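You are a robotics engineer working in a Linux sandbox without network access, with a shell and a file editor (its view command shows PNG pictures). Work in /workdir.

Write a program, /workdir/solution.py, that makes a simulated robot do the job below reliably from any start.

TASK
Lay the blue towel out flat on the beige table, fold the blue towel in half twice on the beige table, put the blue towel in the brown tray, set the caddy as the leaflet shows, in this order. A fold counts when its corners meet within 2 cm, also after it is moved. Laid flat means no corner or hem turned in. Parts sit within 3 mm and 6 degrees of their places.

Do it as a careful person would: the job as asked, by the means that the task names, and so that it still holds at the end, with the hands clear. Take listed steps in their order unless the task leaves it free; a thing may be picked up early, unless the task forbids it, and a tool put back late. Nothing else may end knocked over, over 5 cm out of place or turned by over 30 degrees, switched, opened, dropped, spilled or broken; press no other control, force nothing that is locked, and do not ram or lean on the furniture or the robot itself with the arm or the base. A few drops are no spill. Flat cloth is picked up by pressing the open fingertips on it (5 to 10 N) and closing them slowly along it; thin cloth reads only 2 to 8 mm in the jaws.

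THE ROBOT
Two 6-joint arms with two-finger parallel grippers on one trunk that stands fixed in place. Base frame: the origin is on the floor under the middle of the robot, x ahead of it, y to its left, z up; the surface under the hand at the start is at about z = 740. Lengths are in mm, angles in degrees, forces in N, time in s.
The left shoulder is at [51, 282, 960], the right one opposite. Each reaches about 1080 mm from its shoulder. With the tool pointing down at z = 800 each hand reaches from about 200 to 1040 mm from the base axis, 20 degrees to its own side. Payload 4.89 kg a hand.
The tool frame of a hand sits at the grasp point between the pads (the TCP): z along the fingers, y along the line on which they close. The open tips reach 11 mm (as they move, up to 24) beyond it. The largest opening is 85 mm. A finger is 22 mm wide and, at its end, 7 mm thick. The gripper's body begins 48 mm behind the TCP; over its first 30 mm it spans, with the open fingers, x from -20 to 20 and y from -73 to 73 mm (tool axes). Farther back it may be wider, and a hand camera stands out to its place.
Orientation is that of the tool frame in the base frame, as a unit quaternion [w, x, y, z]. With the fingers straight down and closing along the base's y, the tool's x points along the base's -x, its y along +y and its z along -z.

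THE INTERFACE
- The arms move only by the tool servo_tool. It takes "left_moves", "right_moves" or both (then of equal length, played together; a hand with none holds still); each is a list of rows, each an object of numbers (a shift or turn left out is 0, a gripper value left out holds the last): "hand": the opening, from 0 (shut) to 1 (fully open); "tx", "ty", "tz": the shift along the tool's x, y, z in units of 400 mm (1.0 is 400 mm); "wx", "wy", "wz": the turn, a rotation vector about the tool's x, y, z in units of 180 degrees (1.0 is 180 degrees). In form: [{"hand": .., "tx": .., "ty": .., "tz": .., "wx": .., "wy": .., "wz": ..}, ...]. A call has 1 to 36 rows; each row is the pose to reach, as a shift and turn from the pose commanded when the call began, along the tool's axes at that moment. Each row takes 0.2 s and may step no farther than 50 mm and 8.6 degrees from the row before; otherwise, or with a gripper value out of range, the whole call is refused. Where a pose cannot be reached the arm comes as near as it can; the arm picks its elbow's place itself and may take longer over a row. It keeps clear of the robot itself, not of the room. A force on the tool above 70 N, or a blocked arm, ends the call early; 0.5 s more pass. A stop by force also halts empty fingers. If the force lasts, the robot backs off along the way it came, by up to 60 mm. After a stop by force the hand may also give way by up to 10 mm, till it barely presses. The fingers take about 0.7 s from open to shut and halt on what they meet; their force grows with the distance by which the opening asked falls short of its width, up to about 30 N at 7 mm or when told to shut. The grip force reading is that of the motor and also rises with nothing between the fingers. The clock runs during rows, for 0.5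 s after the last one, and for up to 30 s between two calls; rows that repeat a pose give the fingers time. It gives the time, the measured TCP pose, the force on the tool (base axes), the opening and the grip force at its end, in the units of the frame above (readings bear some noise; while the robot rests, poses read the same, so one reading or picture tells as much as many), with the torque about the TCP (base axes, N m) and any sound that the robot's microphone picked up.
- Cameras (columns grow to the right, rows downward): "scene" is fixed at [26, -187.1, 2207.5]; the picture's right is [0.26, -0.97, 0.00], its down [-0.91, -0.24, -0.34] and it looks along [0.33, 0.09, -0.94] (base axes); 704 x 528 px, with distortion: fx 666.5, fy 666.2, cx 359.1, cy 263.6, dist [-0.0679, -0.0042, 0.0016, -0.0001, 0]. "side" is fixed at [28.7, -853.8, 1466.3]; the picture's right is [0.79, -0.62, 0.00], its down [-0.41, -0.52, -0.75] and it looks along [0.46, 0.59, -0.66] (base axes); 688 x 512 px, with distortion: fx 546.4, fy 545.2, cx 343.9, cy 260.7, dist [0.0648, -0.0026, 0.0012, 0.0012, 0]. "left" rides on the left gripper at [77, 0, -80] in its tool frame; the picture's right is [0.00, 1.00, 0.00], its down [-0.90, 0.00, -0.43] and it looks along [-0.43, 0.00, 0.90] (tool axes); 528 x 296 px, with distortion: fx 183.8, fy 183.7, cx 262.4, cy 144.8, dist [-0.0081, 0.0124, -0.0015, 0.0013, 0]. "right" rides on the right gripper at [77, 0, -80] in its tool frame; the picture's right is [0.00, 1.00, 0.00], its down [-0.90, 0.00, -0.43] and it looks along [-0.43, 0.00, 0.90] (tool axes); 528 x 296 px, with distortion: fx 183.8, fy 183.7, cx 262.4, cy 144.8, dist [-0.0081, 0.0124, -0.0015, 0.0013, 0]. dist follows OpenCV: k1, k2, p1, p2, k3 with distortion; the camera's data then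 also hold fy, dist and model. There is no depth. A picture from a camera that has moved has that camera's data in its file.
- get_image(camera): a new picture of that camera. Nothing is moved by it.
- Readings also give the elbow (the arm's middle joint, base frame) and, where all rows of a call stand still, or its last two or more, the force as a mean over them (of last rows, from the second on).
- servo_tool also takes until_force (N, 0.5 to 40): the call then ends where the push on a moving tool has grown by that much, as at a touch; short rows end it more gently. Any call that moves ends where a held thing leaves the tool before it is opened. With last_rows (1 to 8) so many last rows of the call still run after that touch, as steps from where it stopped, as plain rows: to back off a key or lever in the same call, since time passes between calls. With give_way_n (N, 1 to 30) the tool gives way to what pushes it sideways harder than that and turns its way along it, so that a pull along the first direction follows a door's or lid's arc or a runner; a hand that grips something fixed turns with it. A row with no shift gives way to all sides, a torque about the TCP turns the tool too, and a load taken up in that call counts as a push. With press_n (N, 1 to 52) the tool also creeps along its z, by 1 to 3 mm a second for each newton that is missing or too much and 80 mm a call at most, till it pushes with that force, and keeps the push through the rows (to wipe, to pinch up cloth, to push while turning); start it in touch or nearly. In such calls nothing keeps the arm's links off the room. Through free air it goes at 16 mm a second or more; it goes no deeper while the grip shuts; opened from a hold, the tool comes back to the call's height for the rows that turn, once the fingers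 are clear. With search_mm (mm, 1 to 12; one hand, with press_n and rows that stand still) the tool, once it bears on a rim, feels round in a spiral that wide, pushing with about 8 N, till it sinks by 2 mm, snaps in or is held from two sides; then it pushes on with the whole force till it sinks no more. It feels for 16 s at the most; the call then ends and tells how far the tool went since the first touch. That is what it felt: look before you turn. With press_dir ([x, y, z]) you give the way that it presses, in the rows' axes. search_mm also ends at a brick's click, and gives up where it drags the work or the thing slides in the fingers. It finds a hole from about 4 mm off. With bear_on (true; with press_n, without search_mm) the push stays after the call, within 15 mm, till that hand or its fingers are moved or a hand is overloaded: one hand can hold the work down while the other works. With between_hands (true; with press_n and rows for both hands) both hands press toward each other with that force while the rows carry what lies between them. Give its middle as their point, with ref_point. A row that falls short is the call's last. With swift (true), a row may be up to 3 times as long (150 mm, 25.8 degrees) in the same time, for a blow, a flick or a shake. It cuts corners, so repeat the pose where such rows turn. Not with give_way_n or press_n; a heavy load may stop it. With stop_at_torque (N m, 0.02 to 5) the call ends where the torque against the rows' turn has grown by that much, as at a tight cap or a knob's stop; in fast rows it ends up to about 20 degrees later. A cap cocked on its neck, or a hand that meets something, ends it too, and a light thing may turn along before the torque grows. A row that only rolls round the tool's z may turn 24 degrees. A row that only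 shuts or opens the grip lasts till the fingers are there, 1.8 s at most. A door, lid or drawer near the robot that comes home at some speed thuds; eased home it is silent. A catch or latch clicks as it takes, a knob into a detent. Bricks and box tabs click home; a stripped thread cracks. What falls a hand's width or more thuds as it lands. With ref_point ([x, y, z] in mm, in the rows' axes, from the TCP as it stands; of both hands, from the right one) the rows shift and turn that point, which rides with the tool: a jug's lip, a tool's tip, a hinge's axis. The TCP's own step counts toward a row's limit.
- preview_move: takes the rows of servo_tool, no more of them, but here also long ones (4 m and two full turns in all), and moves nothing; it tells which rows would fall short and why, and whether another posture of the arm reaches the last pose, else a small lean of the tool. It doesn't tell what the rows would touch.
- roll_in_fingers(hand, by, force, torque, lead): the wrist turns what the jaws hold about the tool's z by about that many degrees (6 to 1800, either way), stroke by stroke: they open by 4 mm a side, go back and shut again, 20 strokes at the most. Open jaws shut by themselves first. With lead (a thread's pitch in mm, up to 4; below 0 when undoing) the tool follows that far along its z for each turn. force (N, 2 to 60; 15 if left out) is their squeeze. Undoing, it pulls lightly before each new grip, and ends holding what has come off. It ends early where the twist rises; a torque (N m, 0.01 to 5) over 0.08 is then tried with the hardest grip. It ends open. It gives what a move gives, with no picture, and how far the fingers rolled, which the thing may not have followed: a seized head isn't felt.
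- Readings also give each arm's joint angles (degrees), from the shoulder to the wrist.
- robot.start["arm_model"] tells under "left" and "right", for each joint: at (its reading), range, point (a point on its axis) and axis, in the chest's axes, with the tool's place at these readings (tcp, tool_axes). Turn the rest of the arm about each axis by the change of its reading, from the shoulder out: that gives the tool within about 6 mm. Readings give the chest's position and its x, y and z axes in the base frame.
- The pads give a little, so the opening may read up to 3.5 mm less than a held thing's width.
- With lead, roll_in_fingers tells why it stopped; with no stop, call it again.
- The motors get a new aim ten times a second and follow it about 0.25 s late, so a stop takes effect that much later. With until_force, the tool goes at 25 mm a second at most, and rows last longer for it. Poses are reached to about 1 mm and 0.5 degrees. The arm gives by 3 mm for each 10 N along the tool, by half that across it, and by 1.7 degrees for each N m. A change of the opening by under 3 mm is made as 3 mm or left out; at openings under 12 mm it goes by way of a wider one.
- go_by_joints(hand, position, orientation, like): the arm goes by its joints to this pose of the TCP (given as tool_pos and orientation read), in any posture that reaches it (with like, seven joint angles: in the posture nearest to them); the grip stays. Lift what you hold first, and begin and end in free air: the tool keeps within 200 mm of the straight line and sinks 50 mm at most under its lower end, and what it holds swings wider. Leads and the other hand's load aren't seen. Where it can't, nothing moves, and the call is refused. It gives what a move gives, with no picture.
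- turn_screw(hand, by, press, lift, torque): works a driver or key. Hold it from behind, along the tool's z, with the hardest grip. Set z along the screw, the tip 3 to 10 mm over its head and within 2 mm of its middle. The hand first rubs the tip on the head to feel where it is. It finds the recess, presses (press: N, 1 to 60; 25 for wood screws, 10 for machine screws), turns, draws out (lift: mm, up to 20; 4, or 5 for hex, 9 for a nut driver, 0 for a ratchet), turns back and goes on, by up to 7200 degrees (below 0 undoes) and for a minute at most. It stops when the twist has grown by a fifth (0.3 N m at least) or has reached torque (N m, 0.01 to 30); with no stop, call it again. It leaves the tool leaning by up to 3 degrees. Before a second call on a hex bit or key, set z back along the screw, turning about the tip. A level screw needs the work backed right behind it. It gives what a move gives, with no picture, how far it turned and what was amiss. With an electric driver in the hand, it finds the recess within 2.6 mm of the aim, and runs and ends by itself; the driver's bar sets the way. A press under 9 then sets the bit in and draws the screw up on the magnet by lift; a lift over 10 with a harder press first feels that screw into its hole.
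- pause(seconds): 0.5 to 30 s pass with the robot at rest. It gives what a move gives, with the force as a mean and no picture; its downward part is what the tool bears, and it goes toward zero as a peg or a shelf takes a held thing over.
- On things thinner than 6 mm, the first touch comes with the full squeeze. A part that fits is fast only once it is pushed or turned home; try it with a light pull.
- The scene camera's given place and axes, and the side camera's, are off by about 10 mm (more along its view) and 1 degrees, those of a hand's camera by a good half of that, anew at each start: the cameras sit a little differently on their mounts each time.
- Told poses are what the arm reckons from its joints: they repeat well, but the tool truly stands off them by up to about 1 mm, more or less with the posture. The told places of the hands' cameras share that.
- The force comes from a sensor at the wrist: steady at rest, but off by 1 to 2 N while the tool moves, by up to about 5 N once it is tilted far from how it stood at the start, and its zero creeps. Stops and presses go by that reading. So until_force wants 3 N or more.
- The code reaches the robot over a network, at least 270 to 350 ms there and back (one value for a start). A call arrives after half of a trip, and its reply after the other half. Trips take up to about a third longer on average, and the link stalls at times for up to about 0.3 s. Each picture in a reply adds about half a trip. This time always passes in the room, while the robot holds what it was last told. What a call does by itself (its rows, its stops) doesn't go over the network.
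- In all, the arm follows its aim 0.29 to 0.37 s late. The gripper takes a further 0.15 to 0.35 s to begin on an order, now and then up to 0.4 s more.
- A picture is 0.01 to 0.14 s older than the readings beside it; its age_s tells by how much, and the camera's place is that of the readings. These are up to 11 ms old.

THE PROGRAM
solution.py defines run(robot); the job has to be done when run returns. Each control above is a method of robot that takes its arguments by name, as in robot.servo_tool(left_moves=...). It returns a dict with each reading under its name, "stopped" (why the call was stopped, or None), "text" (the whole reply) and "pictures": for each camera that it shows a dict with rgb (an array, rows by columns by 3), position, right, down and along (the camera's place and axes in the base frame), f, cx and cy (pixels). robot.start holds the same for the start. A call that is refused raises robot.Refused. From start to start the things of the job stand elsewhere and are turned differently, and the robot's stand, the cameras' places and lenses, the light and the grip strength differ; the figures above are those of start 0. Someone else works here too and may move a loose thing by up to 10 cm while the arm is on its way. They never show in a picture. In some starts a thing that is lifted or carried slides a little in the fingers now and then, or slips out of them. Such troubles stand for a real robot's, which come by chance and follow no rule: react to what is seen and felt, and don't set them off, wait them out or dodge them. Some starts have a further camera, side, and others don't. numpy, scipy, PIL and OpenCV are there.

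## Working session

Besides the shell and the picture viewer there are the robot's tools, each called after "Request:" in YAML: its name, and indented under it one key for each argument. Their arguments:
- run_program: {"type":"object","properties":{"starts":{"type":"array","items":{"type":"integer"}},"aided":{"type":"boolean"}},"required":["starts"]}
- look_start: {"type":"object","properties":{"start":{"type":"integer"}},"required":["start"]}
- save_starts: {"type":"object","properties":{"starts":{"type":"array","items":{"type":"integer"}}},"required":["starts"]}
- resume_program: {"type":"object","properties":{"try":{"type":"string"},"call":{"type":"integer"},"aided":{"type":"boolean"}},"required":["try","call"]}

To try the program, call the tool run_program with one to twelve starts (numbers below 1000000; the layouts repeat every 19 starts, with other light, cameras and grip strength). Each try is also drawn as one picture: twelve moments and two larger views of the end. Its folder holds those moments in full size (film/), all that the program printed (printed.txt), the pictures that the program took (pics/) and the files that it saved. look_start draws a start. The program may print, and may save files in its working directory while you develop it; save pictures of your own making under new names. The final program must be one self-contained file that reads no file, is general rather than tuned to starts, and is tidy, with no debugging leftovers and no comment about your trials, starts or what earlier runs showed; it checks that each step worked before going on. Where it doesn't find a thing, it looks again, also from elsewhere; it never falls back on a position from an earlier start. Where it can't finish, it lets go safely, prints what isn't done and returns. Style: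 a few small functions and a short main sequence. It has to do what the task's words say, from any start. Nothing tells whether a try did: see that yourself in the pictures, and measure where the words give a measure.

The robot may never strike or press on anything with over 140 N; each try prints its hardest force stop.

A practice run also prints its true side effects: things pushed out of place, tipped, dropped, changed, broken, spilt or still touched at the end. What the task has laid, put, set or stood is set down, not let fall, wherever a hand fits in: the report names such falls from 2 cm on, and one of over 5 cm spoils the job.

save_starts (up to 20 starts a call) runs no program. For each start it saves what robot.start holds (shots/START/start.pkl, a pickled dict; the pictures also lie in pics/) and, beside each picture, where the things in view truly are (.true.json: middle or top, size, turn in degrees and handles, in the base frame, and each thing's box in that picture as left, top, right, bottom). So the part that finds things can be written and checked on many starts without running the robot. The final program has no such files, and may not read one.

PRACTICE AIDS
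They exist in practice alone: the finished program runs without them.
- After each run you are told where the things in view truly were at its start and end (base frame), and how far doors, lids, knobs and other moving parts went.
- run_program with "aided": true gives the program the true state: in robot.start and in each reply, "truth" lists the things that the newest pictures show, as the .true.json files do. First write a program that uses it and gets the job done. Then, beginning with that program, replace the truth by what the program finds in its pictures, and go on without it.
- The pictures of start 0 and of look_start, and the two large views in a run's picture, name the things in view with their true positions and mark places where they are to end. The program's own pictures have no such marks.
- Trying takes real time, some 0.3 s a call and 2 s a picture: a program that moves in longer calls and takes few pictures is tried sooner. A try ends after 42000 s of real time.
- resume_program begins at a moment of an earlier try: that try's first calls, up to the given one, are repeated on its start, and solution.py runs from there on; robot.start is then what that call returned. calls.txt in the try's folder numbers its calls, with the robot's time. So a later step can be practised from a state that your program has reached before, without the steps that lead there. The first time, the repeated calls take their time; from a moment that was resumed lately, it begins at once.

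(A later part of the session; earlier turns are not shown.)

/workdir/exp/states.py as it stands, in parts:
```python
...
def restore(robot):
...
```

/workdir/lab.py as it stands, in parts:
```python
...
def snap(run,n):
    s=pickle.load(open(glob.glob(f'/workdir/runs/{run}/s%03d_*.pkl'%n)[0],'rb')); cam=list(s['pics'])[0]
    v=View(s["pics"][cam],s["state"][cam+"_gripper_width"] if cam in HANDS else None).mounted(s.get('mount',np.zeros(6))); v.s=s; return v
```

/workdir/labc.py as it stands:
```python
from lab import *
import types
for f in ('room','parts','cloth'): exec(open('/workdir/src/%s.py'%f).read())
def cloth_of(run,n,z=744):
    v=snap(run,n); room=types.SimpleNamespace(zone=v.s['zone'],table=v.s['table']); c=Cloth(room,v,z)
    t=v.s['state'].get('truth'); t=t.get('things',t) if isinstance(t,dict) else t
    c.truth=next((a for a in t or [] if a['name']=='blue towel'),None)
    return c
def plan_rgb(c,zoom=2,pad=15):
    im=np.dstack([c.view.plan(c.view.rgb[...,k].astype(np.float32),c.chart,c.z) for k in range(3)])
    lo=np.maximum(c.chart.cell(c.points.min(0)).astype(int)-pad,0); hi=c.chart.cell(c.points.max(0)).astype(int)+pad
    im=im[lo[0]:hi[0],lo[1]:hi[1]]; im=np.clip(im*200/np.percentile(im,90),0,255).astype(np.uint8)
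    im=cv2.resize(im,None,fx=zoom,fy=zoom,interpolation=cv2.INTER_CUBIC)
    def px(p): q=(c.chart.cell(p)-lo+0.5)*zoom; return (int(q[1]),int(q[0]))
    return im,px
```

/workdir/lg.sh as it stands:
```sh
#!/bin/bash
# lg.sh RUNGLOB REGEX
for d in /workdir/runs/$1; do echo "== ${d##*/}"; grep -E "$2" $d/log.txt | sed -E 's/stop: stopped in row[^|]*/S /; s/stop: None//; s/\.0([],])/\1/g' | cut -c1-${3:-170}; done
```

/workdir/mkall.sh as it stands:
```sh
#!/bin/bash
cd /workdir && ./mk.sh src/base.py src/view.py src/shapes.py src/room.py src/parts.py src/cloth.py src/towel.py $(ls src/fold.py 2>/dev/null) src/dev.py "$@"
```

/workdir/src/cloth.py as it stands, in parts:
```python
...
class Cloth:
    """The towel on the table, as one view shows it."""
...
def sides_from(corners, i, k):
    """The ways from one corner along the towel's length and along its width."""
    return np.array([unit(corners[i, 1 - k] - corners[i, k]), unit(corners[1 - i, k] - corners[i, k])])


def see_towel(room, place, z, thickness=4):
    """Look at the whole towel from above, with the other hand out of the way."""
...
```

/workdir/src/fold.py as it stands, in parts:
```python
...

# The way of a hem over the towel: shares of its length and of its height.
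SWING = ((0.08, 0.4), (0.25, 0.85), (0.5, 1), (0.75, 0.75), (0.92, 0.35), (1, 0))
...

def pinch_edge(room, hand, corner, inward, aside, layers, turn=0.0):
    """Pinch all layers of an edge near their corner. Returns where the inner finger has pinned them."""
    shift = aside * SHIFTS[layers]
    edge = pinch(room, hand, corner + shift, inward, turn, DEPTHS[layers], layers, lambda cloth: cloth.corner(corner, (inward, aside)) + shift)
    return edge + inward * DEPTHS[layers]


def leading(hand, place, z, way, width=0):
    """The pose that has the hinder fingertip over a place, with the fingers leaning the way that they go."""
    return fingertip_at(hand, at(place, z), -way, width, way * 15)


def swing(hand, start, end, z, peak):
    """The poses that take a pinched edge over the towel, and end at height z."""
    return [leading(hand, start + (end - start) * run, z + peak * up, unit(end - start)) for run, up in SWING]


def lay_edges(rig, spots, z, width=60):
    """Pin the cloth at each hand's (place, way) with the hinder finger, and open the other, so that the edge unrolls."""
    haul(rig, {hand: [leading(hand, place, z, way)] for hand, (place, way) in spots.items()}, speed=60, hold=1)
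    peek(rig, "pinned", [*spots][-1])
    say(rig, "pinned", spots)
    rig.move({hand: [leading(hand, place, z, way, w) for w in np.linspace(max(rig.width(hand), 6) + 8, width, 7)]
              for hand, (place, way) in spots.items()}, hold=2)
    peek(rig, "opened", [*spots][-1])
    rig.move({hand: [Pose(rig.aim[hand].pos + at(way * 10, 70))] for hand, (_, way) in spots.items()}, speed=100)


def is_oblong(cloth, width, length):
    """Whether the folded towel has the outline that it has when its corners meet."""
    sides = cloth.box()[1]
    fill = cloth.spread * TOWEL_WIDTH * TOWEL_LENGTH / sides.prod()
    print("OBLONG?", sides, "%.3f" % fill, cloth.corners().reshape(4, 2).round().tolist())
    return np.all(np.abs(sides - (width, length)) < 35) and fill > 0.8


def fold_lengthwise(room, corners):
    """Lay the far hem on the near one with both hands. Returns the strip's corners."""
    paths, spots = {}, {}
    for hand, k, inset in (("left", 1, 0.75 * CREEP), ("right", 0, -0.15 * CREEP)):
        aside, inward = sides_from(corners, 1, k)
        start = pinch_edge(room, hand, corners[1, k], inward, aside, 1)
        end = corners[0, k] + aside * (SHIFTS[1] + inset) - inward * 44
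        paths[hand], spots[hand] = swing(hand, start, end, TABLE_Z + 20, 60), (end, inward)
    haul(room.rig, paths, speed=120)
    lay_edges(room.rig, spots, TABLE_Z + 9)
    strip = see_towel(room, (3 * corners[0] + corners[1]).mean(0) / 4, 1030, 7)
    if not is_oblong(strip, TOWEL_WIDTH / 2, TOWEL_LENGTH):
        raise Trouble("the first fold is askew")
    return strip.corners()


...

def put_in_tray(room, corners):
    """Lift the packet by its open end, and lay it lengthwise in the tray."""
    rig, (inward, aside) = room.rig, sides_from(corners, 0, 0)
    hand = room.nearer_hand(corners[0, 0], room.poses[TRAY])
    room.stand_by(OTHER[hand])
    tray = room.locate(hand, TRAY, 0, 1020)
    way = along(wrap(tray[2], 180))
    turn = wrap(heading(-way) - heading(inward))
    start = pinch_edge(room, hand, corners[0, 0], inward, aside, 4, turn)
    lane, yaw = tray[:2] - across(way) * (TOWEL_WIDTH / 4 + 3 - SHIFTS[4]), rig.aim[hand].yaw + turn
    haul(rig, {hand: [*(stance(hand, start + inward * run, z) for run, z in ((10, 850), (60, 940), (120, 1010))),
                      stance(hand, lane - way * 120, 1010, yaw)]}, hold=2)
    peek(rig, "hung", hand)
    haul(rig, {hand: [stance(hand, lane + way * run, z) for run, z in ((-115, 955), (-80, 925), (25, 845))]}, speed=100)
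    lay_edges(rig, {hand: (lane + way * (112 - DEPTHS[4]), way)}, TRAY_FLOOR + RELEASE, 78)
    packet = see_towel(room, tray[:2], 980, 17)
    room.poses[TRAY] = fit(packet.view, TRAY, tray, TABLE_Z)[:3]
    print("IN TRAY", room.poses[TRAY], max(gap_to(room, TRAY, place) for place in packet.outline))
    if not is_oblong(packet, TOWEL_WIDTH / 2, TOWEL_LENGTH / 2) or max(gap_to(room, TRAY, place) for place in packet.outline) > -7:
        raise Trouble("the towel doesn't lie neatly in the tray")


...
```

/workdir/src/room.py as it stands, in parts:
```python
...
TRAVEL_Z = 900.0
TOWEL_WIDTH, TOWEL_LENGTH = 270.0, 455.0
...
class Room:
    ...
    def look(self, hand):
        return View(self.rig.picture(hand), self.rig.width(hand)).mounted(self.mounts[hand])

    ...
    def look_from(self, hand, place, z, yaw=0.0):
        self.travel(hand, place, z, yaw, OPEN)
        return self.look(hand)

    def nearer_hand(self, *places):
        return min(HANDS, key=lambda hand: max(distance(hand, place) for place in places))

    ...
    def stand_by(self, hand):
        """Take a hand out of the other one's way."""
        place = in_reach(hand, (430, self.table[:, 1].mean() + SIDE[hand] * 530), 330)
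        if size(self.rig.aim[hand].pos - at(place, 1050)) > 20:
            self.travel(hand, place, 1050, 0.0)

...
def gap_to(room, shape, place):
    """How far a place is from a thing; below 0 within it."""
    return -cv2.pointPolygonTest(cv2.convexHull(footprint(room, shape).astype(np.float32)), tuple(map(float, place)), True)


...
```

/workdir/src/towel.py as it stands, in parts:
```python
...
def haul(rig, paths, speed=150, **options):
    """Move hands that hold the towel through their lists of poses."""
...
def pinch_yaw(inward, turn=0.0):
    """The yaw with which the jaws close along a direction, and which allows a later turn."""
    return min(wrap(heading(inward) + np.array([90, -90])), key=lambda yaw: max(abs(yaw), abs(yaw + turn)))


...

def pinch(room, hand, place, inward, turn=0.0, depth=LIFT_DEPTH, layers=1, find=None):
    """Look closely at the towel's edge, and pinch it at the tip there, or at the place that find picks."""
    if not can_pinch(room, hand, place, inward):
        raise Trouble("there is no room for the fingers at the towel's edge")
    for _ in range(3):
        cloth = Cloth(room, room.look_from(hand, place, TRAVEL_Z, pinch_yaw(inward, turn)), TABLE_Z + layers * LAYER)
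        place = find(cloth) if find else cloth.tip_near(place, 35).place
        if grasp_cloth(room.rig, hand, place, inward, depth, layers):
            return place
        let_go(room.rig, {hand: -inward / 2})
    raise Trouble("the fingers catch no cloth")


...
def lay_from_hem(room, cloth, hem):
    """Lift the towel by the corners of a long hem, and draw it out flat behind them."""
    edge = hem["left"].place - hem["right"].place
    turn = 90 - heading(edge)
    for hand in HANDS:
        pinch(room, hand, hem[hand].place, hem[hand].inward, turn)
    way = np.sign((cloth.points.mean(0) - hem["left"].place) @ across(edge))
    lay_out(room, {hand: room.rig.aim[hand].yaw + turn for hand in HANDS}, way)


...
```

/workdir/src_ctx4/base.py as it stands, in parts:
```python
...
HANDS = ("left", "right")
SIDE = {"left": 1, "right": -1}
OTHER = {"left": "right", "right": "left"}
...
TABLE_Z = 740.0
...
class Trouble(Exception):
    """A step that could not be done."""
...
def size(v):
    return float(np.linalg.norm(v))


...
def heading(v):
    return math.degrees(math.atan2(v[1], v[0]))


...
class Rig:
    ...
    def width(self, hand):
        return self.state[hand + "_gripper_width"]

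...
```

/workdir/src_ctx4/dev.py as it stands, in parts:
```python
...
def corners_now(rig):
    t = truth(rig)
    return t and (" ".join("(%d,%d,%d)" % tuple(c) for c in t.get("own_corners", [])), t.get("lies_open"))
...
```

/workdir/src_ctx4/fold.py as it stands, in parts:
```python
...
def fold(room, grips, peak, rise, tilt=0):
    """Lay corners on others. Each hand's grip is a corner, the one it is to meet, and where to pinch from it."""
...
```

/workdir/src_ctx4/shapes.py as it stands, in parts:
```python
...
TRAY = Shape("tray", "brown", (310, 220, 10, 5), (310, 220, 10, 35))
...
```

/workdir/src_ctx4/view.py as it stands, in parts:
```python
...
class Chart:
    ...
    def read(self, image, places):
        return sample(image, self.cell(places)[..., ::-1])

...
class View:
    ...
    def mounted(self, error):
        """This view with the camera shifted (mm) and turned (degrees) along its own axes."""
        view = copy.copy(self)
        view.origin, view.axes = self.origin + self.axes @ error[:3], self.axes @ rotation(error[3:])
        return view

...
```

View /workdir/v/a.png

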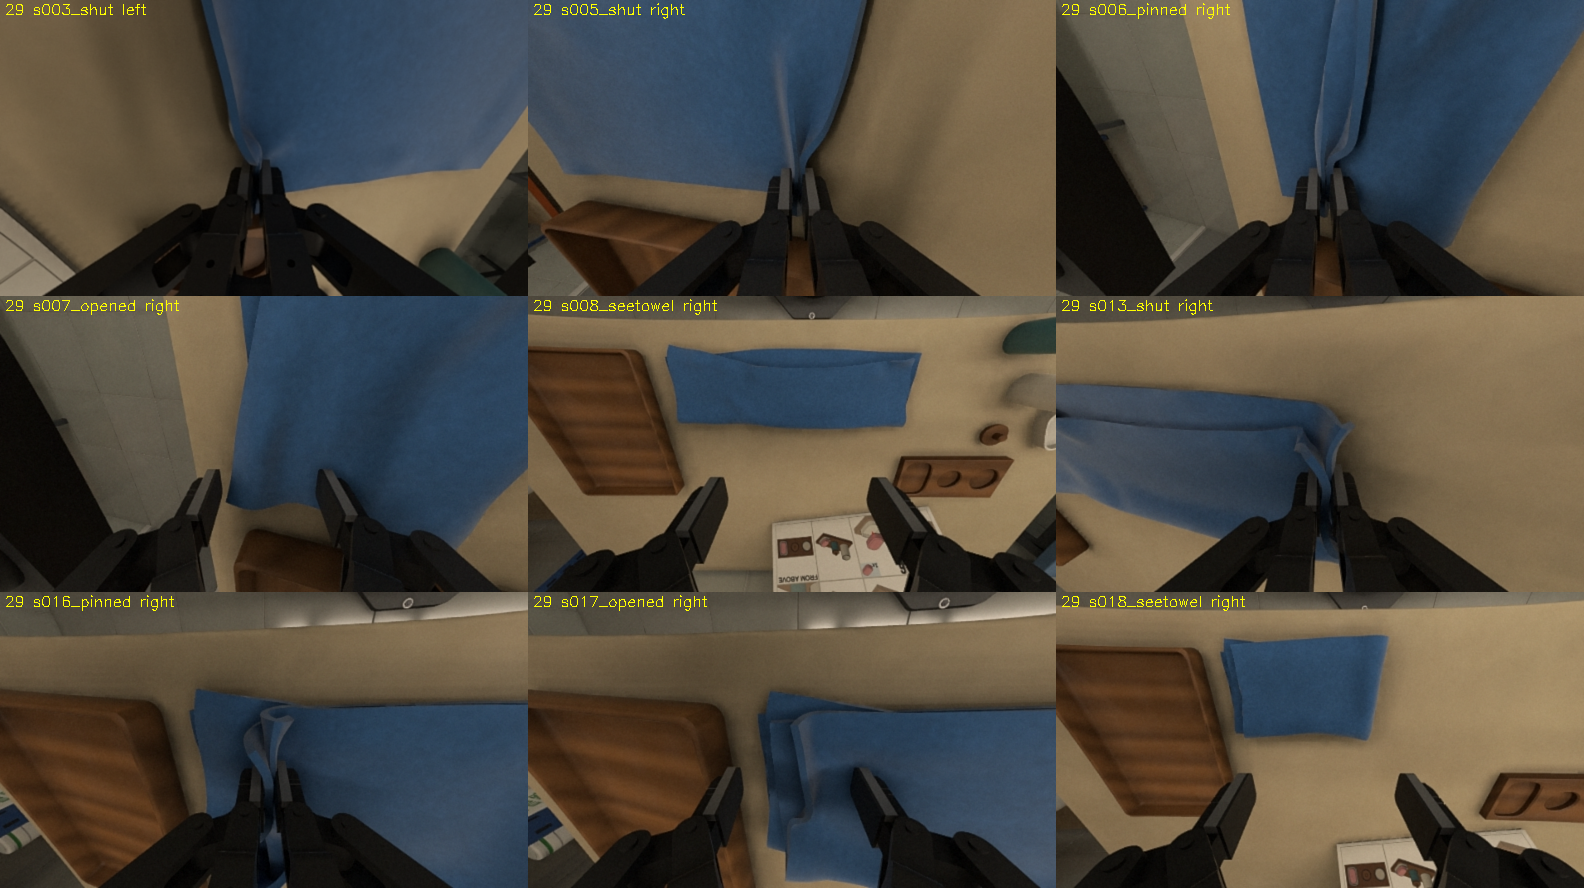

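```bash
cd /workdir && python3 - <<'EOF'
s=open('src/fold.py').read()
a=s.index('# The way of a hem'); b=s.index('def pinch_edge')
s=s[:a]+'''# By the number of layers: how far from the edge they are pinched, how far from their corner, and how far
# beyond the hinder finger they then unroll.
DEPTHS, SHIFTS, FLAPS = {1: 41.0, 2: 48.0, 4: 48.0}, {1: 28.0, 2: 45.0, 4: 58.0}, {1: 41.0, 2: 55.0}
# The second fold makes the inner layers creep out, so the first one lays its hem this far to the right.
CREEP = {"left": 17.0, "right": 5.0}
STRIP_WIDTH = TOWEL_WIDTH / 2 + 6
TRAY_FLOOR = TABLE_Z + 5


'''+s[b:]
s=s.replace('''    edge = pinch(room, hand, corner + shift, inward, turn, DEPTHS[layers], layers, lambda cloth: cloth.corner(corner, (inward, aside)) + shift)
    return edge + inward * DEPTHS[layers]''','''    edge = pinch(room, hand, corner + shift, inward, yaw, DEPTHS[layers], layers, lambda cloth: cloth.corner(corner, (inward, aside)) + shift)
    return edge + inward * DEPTHS[layers]''')
s=s.replace('''def pinch_edge(room, hand, corner, inward, aside, layers, turn=0.0):
    """Pinch all layers of an edge near their corner. Returns where the inner finger has pinned them."""
    shift = aside * SHIFTS[layers]
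''','''def pinch_edge(room, hand, corner, inward, aside, layers):
    """Pinch all layers of an edge, with the camera over their corner. Returns where the inner finger has pinned them."""
    shift, yaw = aside * SHIFTS[layers], heading(aside)
''')
a=s.index('def swing('); b=s.index('def lay_edges')
s=s[:a]+'''def rising(hand, start, way, z, radius):
    """The poses that lift a pinched edge and start it on its way."""
    return [leading(hand, start + way * radius * run, z + radius * up, way) for run, up in ((0.15, 0.3), (0.5, 0.55), (1, 0.68))]


def landing(hand, end, way, z, radius):
    """The poses that bring a pinched edge down, on an arc about the crease."""
    return [leading(hand, end - way * radius * (1 - cos), z + radius * sin, way) for cos, sin in map(along, (40, 28, 15, 0))]


'''+s[b:]
a=s.index('def fold_lengthwise('); b=s.index('def put_in_tray')
s=s[:a]+'''def shortfall(room, hand, corner, inward, aside):
    """By how much the hem in this hand would fall short of the corner under it: twice the strip's excess width."""
    points = Cloth(room, room.look(hand), TABLE_Z + 6).points - corner
    band = points[np.abs(points @ aside - 12) < 10] @ inward
    if len(band) < 100:
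        raise Trouble("the fold is not in view")
    print("WIDTH", hand, np.percentile(band, [1, 99]), corners_now(room.rig))
    return 2 * (np.ptp(np.percentile(band, [1, 99])) / 0.98 - STRIP_WIDTH)


def fold_lengthwise(room, corners):
    """Lay the far hem on the near one with both hands. Returns the strip's corners."""
    rig, radius, paths, ends, sides = room.rig, TOWEL_WIDTH / 2 - FLAPS[1], {}, {}, {}
    for hand, k in (("left", 1), ("right", 0)):
        aside, inward = sides[hand] = sides_from(corners, 1, k)
        paths[hand] = rising(hand, pinch_edge(room, hand, corners[1, k], inward, aside, 1) - aside * 4, inward, TABLE_Z + 20, radius)
        ends[hand] = corners[0, k] + aside * (SHIFTS[1] + SIDE[hand] * CREEP[hand]) - inward * FLAPS[1]
    taut = {"left": -sides["left"][0] * (CREEP["left"] - CREEP["right"] + 6), "right": np.zeros(2)}
    for _ in range(3):
        haul(rig, {hand: paths[hand] + landing(hand, ends[hand] + taut[hand], sides[hand][1], TABLE_Z + 20, radius) for hand in HANDS}, speed=120, hold=1)
        gaps = {hand: shortfall(room, hand, corners[0, k], *sides[hand][::-1]) for hand, k in (("left", 1), ("right", 0))}
        print("GAPS", gaps)
        if max(map(abs, gaps.values())) < 11:
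            break
        paths = {hand: landing(hand, ends[hand] + taut[hand], sides[hand][1], TABLE_Z + 20, radius)[-2::-1] for hand in HANDS}
        ends = {hand: ends[hand] + sides[hand][1] * np.clip(gaps[hand], -25, 25) * (abs(gaps[hand]) > 6) for hand in HANDS}
    lay_edges(rig, {hand: (ends[hand], sides[hand][1]) for hand in HANDS}, TABLE_Z + 10, 68)
    strip = see_towel(room, (3 * corners[0] + corners[1]).mean(0) / 4, 1030, 7)
    if not is_oblong(strip, TOWEL_WIDTH / 2, TOWEL_LENGTH):
        raise Trouble("the first fold is askew")
    return strip.corners()


def fold_across(room, corners):
    """Draw the strip clear of the tray, and lay its left end on its right end. Returns the packet's corners."""
    rig, radius, (inward, aside) = room.rig, TOWEL_LENGTH / 2 - FLAPS[2], sides_from(corners, 0, 1)
    hand, slide = room.nearer_hand(*corners[0]), -inward * np.clip(65 - gap_to(room, TRAY, corners[:, 0].mean(0)), 0, 45)
    room.stand_by(OTHER[hand])
    start = pinch_edge(room, hand, corners[0, 1], inward, aside, 2) + slide
    path = [leading(hand, start, TABLE_Z + 22, inward), *rising(hand, start, inward, TABLE_Z + 30, radius)]
    offset = aside * SHIFTS[2] - inward * FLAPS[2]
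    corner = corners[0, 0] + slide
    end = corner + offset
    for _ in range(4):
        haul(rig, {hand: path + landing(hand, end, inward, TABLE_Z + 30, radius)}, speed=120, hold=1)
        corner = Cloth(room, room.look(hand), TABLE_Z + 7).corner(end - offset, (-inward, aside))
        gap = corner + offset - end
        print("GOAL", corner, gap, corners_now(rig))
        if size(gap) < 6:
            break
        path = landing(hand, end, inward, TABLE_Z + 30, radius)[-2::-1]
        end = end + gap * 1.4
    lay_edges(rig, {hand: (end, inward)}, TABLE_Z + 19, 75)
    packet = see_towel(room, corner + aside * TOWEL_WIDTH / 4 - inward * TOWEL_LENGTH / 4, 960, 12)
    if not is_oblong(packet, TOWEL_WIDTH / 2, TOWEL_LENGTH / 2):
        raise Trouble("the second fold is askew")
    return packet.corners()


'''+s[b:]
s=s.replace("start = pinch_edge(room, hand, corners[0, 0], inward, aside, 4, turn)","start = pinch_edge(room, hand, corners[0, 0], inward, aside, 4)")
open('src/fold.py','w').write(s)
s=open('src/towel.py').read()
s=s.replace("def pinch(room, hand, place, inward, turn=0.0, depth","def pinch(room, hand, place, inward, yaw=None, depth")
s=s.replace("room.look_from(hand, place, TRAVEL_Z, pinch_yaw(inward, turn))","room.look_from(hand, place, TRAVEL_Z, pinch_yaw(inward) if yaw is None else yaw)")
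s=s.replace("pinch(room, hand, hem[hand].place, hem[hand].inward, turn)","pinch(room, hand, hem[hand].place, hem[hand].inward, pinch_yaw(hem[hand].inward, turn))")
open('src/towel.py','w').write(s)
EOF
cat > exp/r.py <<'EOF'


def run(robot):
    room, t = restore(robot)
    with contextlib.suppress(Trouble):
        corners = see_towel(room, room.zone, 1120).corners()
        print("CORNERS", corners.reshape(4, 2).round().tolist())
        put_in_tray(room, fold_across(room, fold_lengthwise(room, corners)))
EOF
./mkall.sh exp/states.py exp/r.py; cat exp/e9.py exp/e8.py
```

```text
1311 /workdir/solution.py


def run(robot):
    room = Room(robot)
    survey(room)
    print("SURVEY", room.table, room.zone)
    try:
        clear_the_zone(room)
        stow_towel(room)
    except Trouble:
        pass


def run(robot):
    room = Room(robot)
    survey(room)
    print("SURVEY", room.table, room.zone, room.mounts, {s.name: p for s, p in room.poses.items()})
    clear_the_zone(room)
    room.locate("left", CADDY, 0, 940)
    for shape in PARTS:
        set_part(room, shape)
    room.stand_by("left")
```

Request:
resume_program:
  try: "013_start29"
  call: 118
  aided: true

```text
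start 29: the program ran to its end; ended at 342 s after 56 calls; force stops 0; side effects: none; picture: runs/022_start29/film.png
truly, at the start (base frame, mm): blue towel middle [538.0, -129.0, 763.0], its own corners [[468.0, -106.0, 743.0], [558.0, -212.0, 743.0], [668.0, -65.0, 743.0], [437.0, -50.0, 751.0]], 25% lying open; beige table top [678.0, -100.0, 740.0], turned -90.0 degrees; brown tray top [518.0, -480.0, 745.0], turned -90.0 degrees; tooth mug middle [534.0, 100.0, 784.0], turned 86.0 degrees; bud jar middle [352.0, 281.0, 775.0], turned 167.0 degrees; jar lid middle [527.0, 320.0, 754.0], turned -74.0 degrees; guest soap dish middle [511.0, 427.0, 751.0], turned -64.0 degrees; pink guest soap middle [411.0, 189.0, 752.0], turned -180.0 degrees; basin caddy middle [638.0, 265.0, 749.0], turned -90.0 degrees; towel tray middle [518.0, -480.0, 757.0], turned -90.0 degrees; leaflet middle [862.0, 64.0, 873.0], turned -81.0 degrees
truly, at the end (base frame, mm): blue towel middle [438.0, -226.0, 751.0], its own corners [[356.0, -329.0, 753.0], [385.0, -350.0, 743.0], [396.0, -322.0, 748.0], [362.0, -321.0, 744.0]], 31% lying open; beige table top [678.0, -100.0, 740.0], turned -90.0 degrees; brown tray top [518.0, -480.0, 745.0], turned -90.0 degrees; tooth mug middle [435.0, 335.0, 784.0], turned 86.0 degrees; bud jar middle [352.0, 281.0, 775.0], turned 167.0 degrees; jar lid middle [527.0, 320.0, 754.0], turned -74.0 degrees; guest soap dish middle [511.0, 427.0, 751.0], turned -64.0 degrees; pink guest soap middle [393.0, 456.0, 752.0], turned -179.0 degrees; towel tray middle [518.0, -480.0, 757.0], turned -90.0 degrees; basin caddy middle [638.0, 265.0, 749.0], turned -90.0 degrees
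```

```bash
cd /workdir; ./lg.sh "022_*" "seetowel|^shut|^again|PEEK.*(pinned|opened)|OBL|TROU|WHY|GOAL|CORN|IN TR|WIDTH|GAPS" 200 | sed -E 's/ g [0-9.]+//g; s/ F \[[^]]*\]//g'; cat runs/022_*/printed.txt | tail; python3 show.py "022_*" left,right shortfall,foldacross,opened,seetowel 4 400
```

```text
== 022_start29
LOOK 1 seetowel right t=243.9 ('(374,127,743) (638,116,749) (637,-322,743) (369,-330,745)', 0.98)
CORNERS [[370, -331], [372, 129], [644, -325], [648, 127]]
shut t=257.7  | l [608.6, 91.6, 777.9] w 4.8
shut t=271.1  | r [612.6, -293.4, 777.7] w 2.8
WIDTH left [-131.9   -3.4] ('(373,126,743) (416,125,767) (418,-321,794) (376,-331,745)', 0.5)
WIDTH right [-98.4  -6.4] ('(373,126,743) (416,125,767) (418,-321,794) (376,-331,745)', 0.5)
GAPS {'left': np.float64(-19.60675827038301), 'right': np.float64(-94.3429394824451)}
WIDTH left [-140.   -6.] ('(377,126,743) (437,125,767) (444,-321,793) (375,-331,745)', 0.52)
WIDTH right [-62.5  -4.4] ('(377,126,743) (437,125,767) (444,-321,793) (375,-331,745)', 0.52)
GAPS {'left': np.float64(-8.609616247433678), 'right': np.float64(-163.42895822419217)}
WIDTH left [-145.9   -6. ] ('(376,126,743) (446,125,767) (469,-320,793) (375,-331,745)', 0.56)
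WIDTH right [-137.9   -4.5] ('(376,126,743) (446,125,767) (469,-320,793) (375,-331,745)', 0.56)
GAPS {'left': np.float64(3.579613604215865), 'right': np.float64(-9.74186036961055)}
PEEK 12 pinned right t=287.2 ('(382,124,743) (446,108,758) (471,-320,783) (370,-327,745)', 0.55)
PEEK 13 opened right t=290.6 ('(380,123,743) (399,108,757) (400,-328,752) (368,-327,745)', 0.56)
LOOK 14 seetowel right t=301.2 ('(379,123,743) (399,110,756) (400,-328,752) (367,-327,745)', 0.56)
OBLONG? [161.2 472. ] 0.936 [[370, -330], [378, 123], [524, -337], [526, 131]]
shut t=313.0  | r [418.2, 93.3, 778.8] w 6.4
GOAL [ 366.5 -322.2] [ -3.9 -20.9] ('(383,-231,769) (398,-237,801) (399,-320,752) (366,-319,745)', 0.3)
GOAL [ 366.5 -321.4] [1.5 9.1] ('(377,-260,768) (392,-266,800) (399,-319,752) (366,-319,745)', 0.27)
GOAL [ 366.6 -320.1] [-0.5 -2.4] ('(379,-247,769) (394,-253,801) (397,-317,753) (365,-316,746)', 0.27)
PEEK 20 pinned right t=330.5 ('(381,-247,759) (395,-253,790) (397,-317,752) (364,-316,745)', 0.27)
PEEK 21 opened right t=333.7 ('(374,-255,758) (380,-265,783) (396,-322,751) (362,-321,745)', 0.28)
LOOK 22 seetowel right t=338.1 ('(356,-329,753) (385,-350,743) (396,-322,748) (362,-321,744)', 0.31)
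OBLONG? [164. 258.] 0.904 [[358, -349], [360, -101], [518, -356], [514, -111]]
TROUBLE there is no room for the fingers at the towel's edge
```

View /workdir/v/a.png

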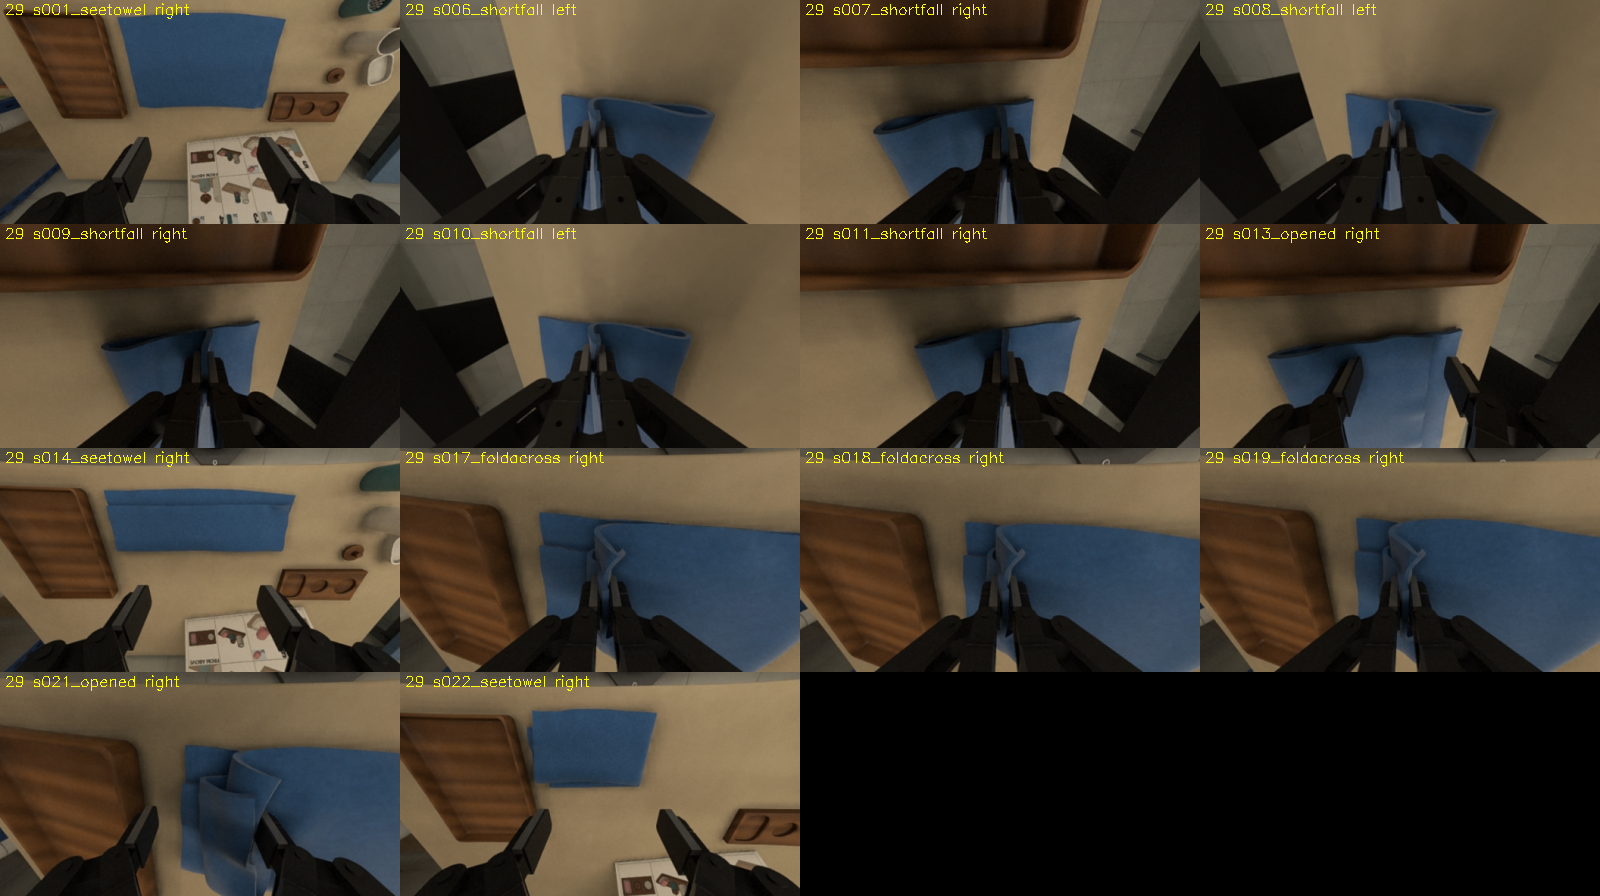

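```bash
cd /workdir && cat > t.py <<'EOF'
from labc import *
def meas(run,n,corner,aside,inward,mount=None):
    v=snap(run,n)
    if mount is not None: v=v.mounted(mount)
    v.clear=np.pad(np.ones(np.subtract(v.rgb.shape[:2],6),np.float32),3)
    s0=snap(run,1).s
    c=Cloth(types.SimpleNamespace(zone=s0['zone'],table=s0['table']),v,746)
    p=c.outline-corner
    out=[]
    for lo,hi in ((-10,20),(20,35),(35,50),(-10,50)):
        b=p[(p@aside>lo)&(p@aside<hi)]@inward
        out.append((round(-np.percentile(b,97),1),round(-np.percentile(b,3),1)) if len(b) else None)
    t=v.s['state']['truth']; t=t.get('things',t) if isinstance(t,dict) else t
    print(run,n,[tuple(map(float,o)) for o in out if o])
for n in (6,8,10): meas('022_start29',n,np.array([372,129]),np.array([0,-1]),np.array([-1,0]))
for n in (7,9,11): meas('022_start29',n,np.array([370,-331]),np.array([0,1]),np.array([-1,0]))
meas('022_start29',12,np.array([370,-331]),np.array([0,1]),np.array([-1,0]),snap('022_start29',11).s['mount'])
meas('022_start29',13,np.array([370,-331]),np.array([0,1]),np.array([-1,0]),snap('022_start29',11).s['mount'])
EOF
python3 t.py; python3 show.py "022_*" left,right 6,7,10,11 2 800
```

```text
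022_start29 6 [(2.0, 134.0), (-0.0, 134.0), (-0.0, 132.0), (-0.0, 134.0)]
022_start29 8 [(6.0, 142.0), (4.0, 140.1), (2.0, 139.3), (4.0, 142.0)]
022_start29 10 [(6.0, 148.0), (3.8, 148.0), (2.0, 146.0), (2.0, 148.0)]
022_start29 7 [(6.0, 139.0), (6.0, 140.0), (6.0, 140.0), (6.0, 140.0)]
022_start29 9 [(4.0, 62.0), (4.0, 64.0), (4.0, 64.0), (4.0, 64.0)]
022_start29 11 [(4.0, 161.8), (4.0, 162.0), (4.0, 160.0), (4.0, 162.0)]
022_start29 12 [(-2.0, 90.8), (-2.0, 94.0), (-2.0, 92.4), (-2.0, 94.0)]
022_start29 13 [(-2.5, 156.0), (-2.0, 156.0), (-0.2, 156.0), (-2.0, 156.0)]
```

View /workdir/v/a.png

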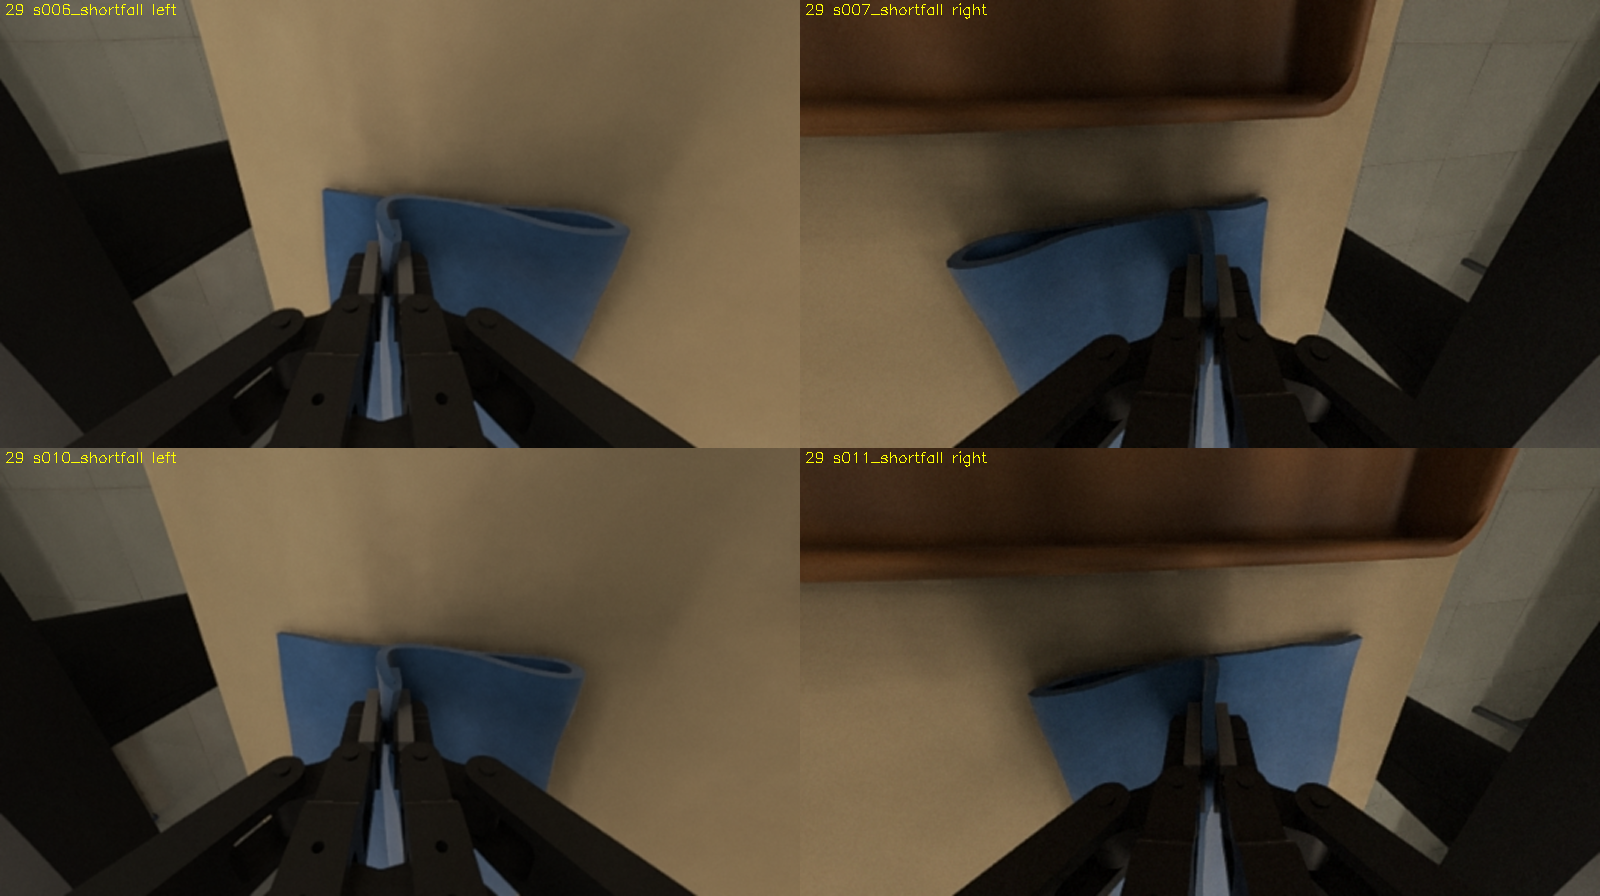

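```bash
cd /workdir && wc -l src/*.py && cat mkall.sh && ls
```

```text
  188 src/base.py
   38 src/calib.py
   38 src/calib_klt.py
   94 src/cloth.py
   52 src/dev.py
  146 src/fold.py
  215 src/parts.py
  141 src/room.py
  128 src/shapes.py
  222 src/towel.py
  104 src/view.py
   42 src/view_old.py
 1408 total
#!/bin/bash
cd /workdir && ./mk.sh src/base.py src/view.py src/shapes.py src/room.py src/parts.py src/cloth.py src/towel.py $(ls src/fold.py 2>/dev/null) src/dev.py "$@"
__pycache__
depth.py
err9.pkl
err9b.pkl
exp
kin.py
lab.py
labc.py
lg.sh
mk.sh
mkall.sh
mkresume.py
moved.py
pics
runs
shots
show.py
shut.py
solution.py
src
src_ctx4
start0
t.py
t1.py
tl.sh
tr.py
truth.pkl
v
```

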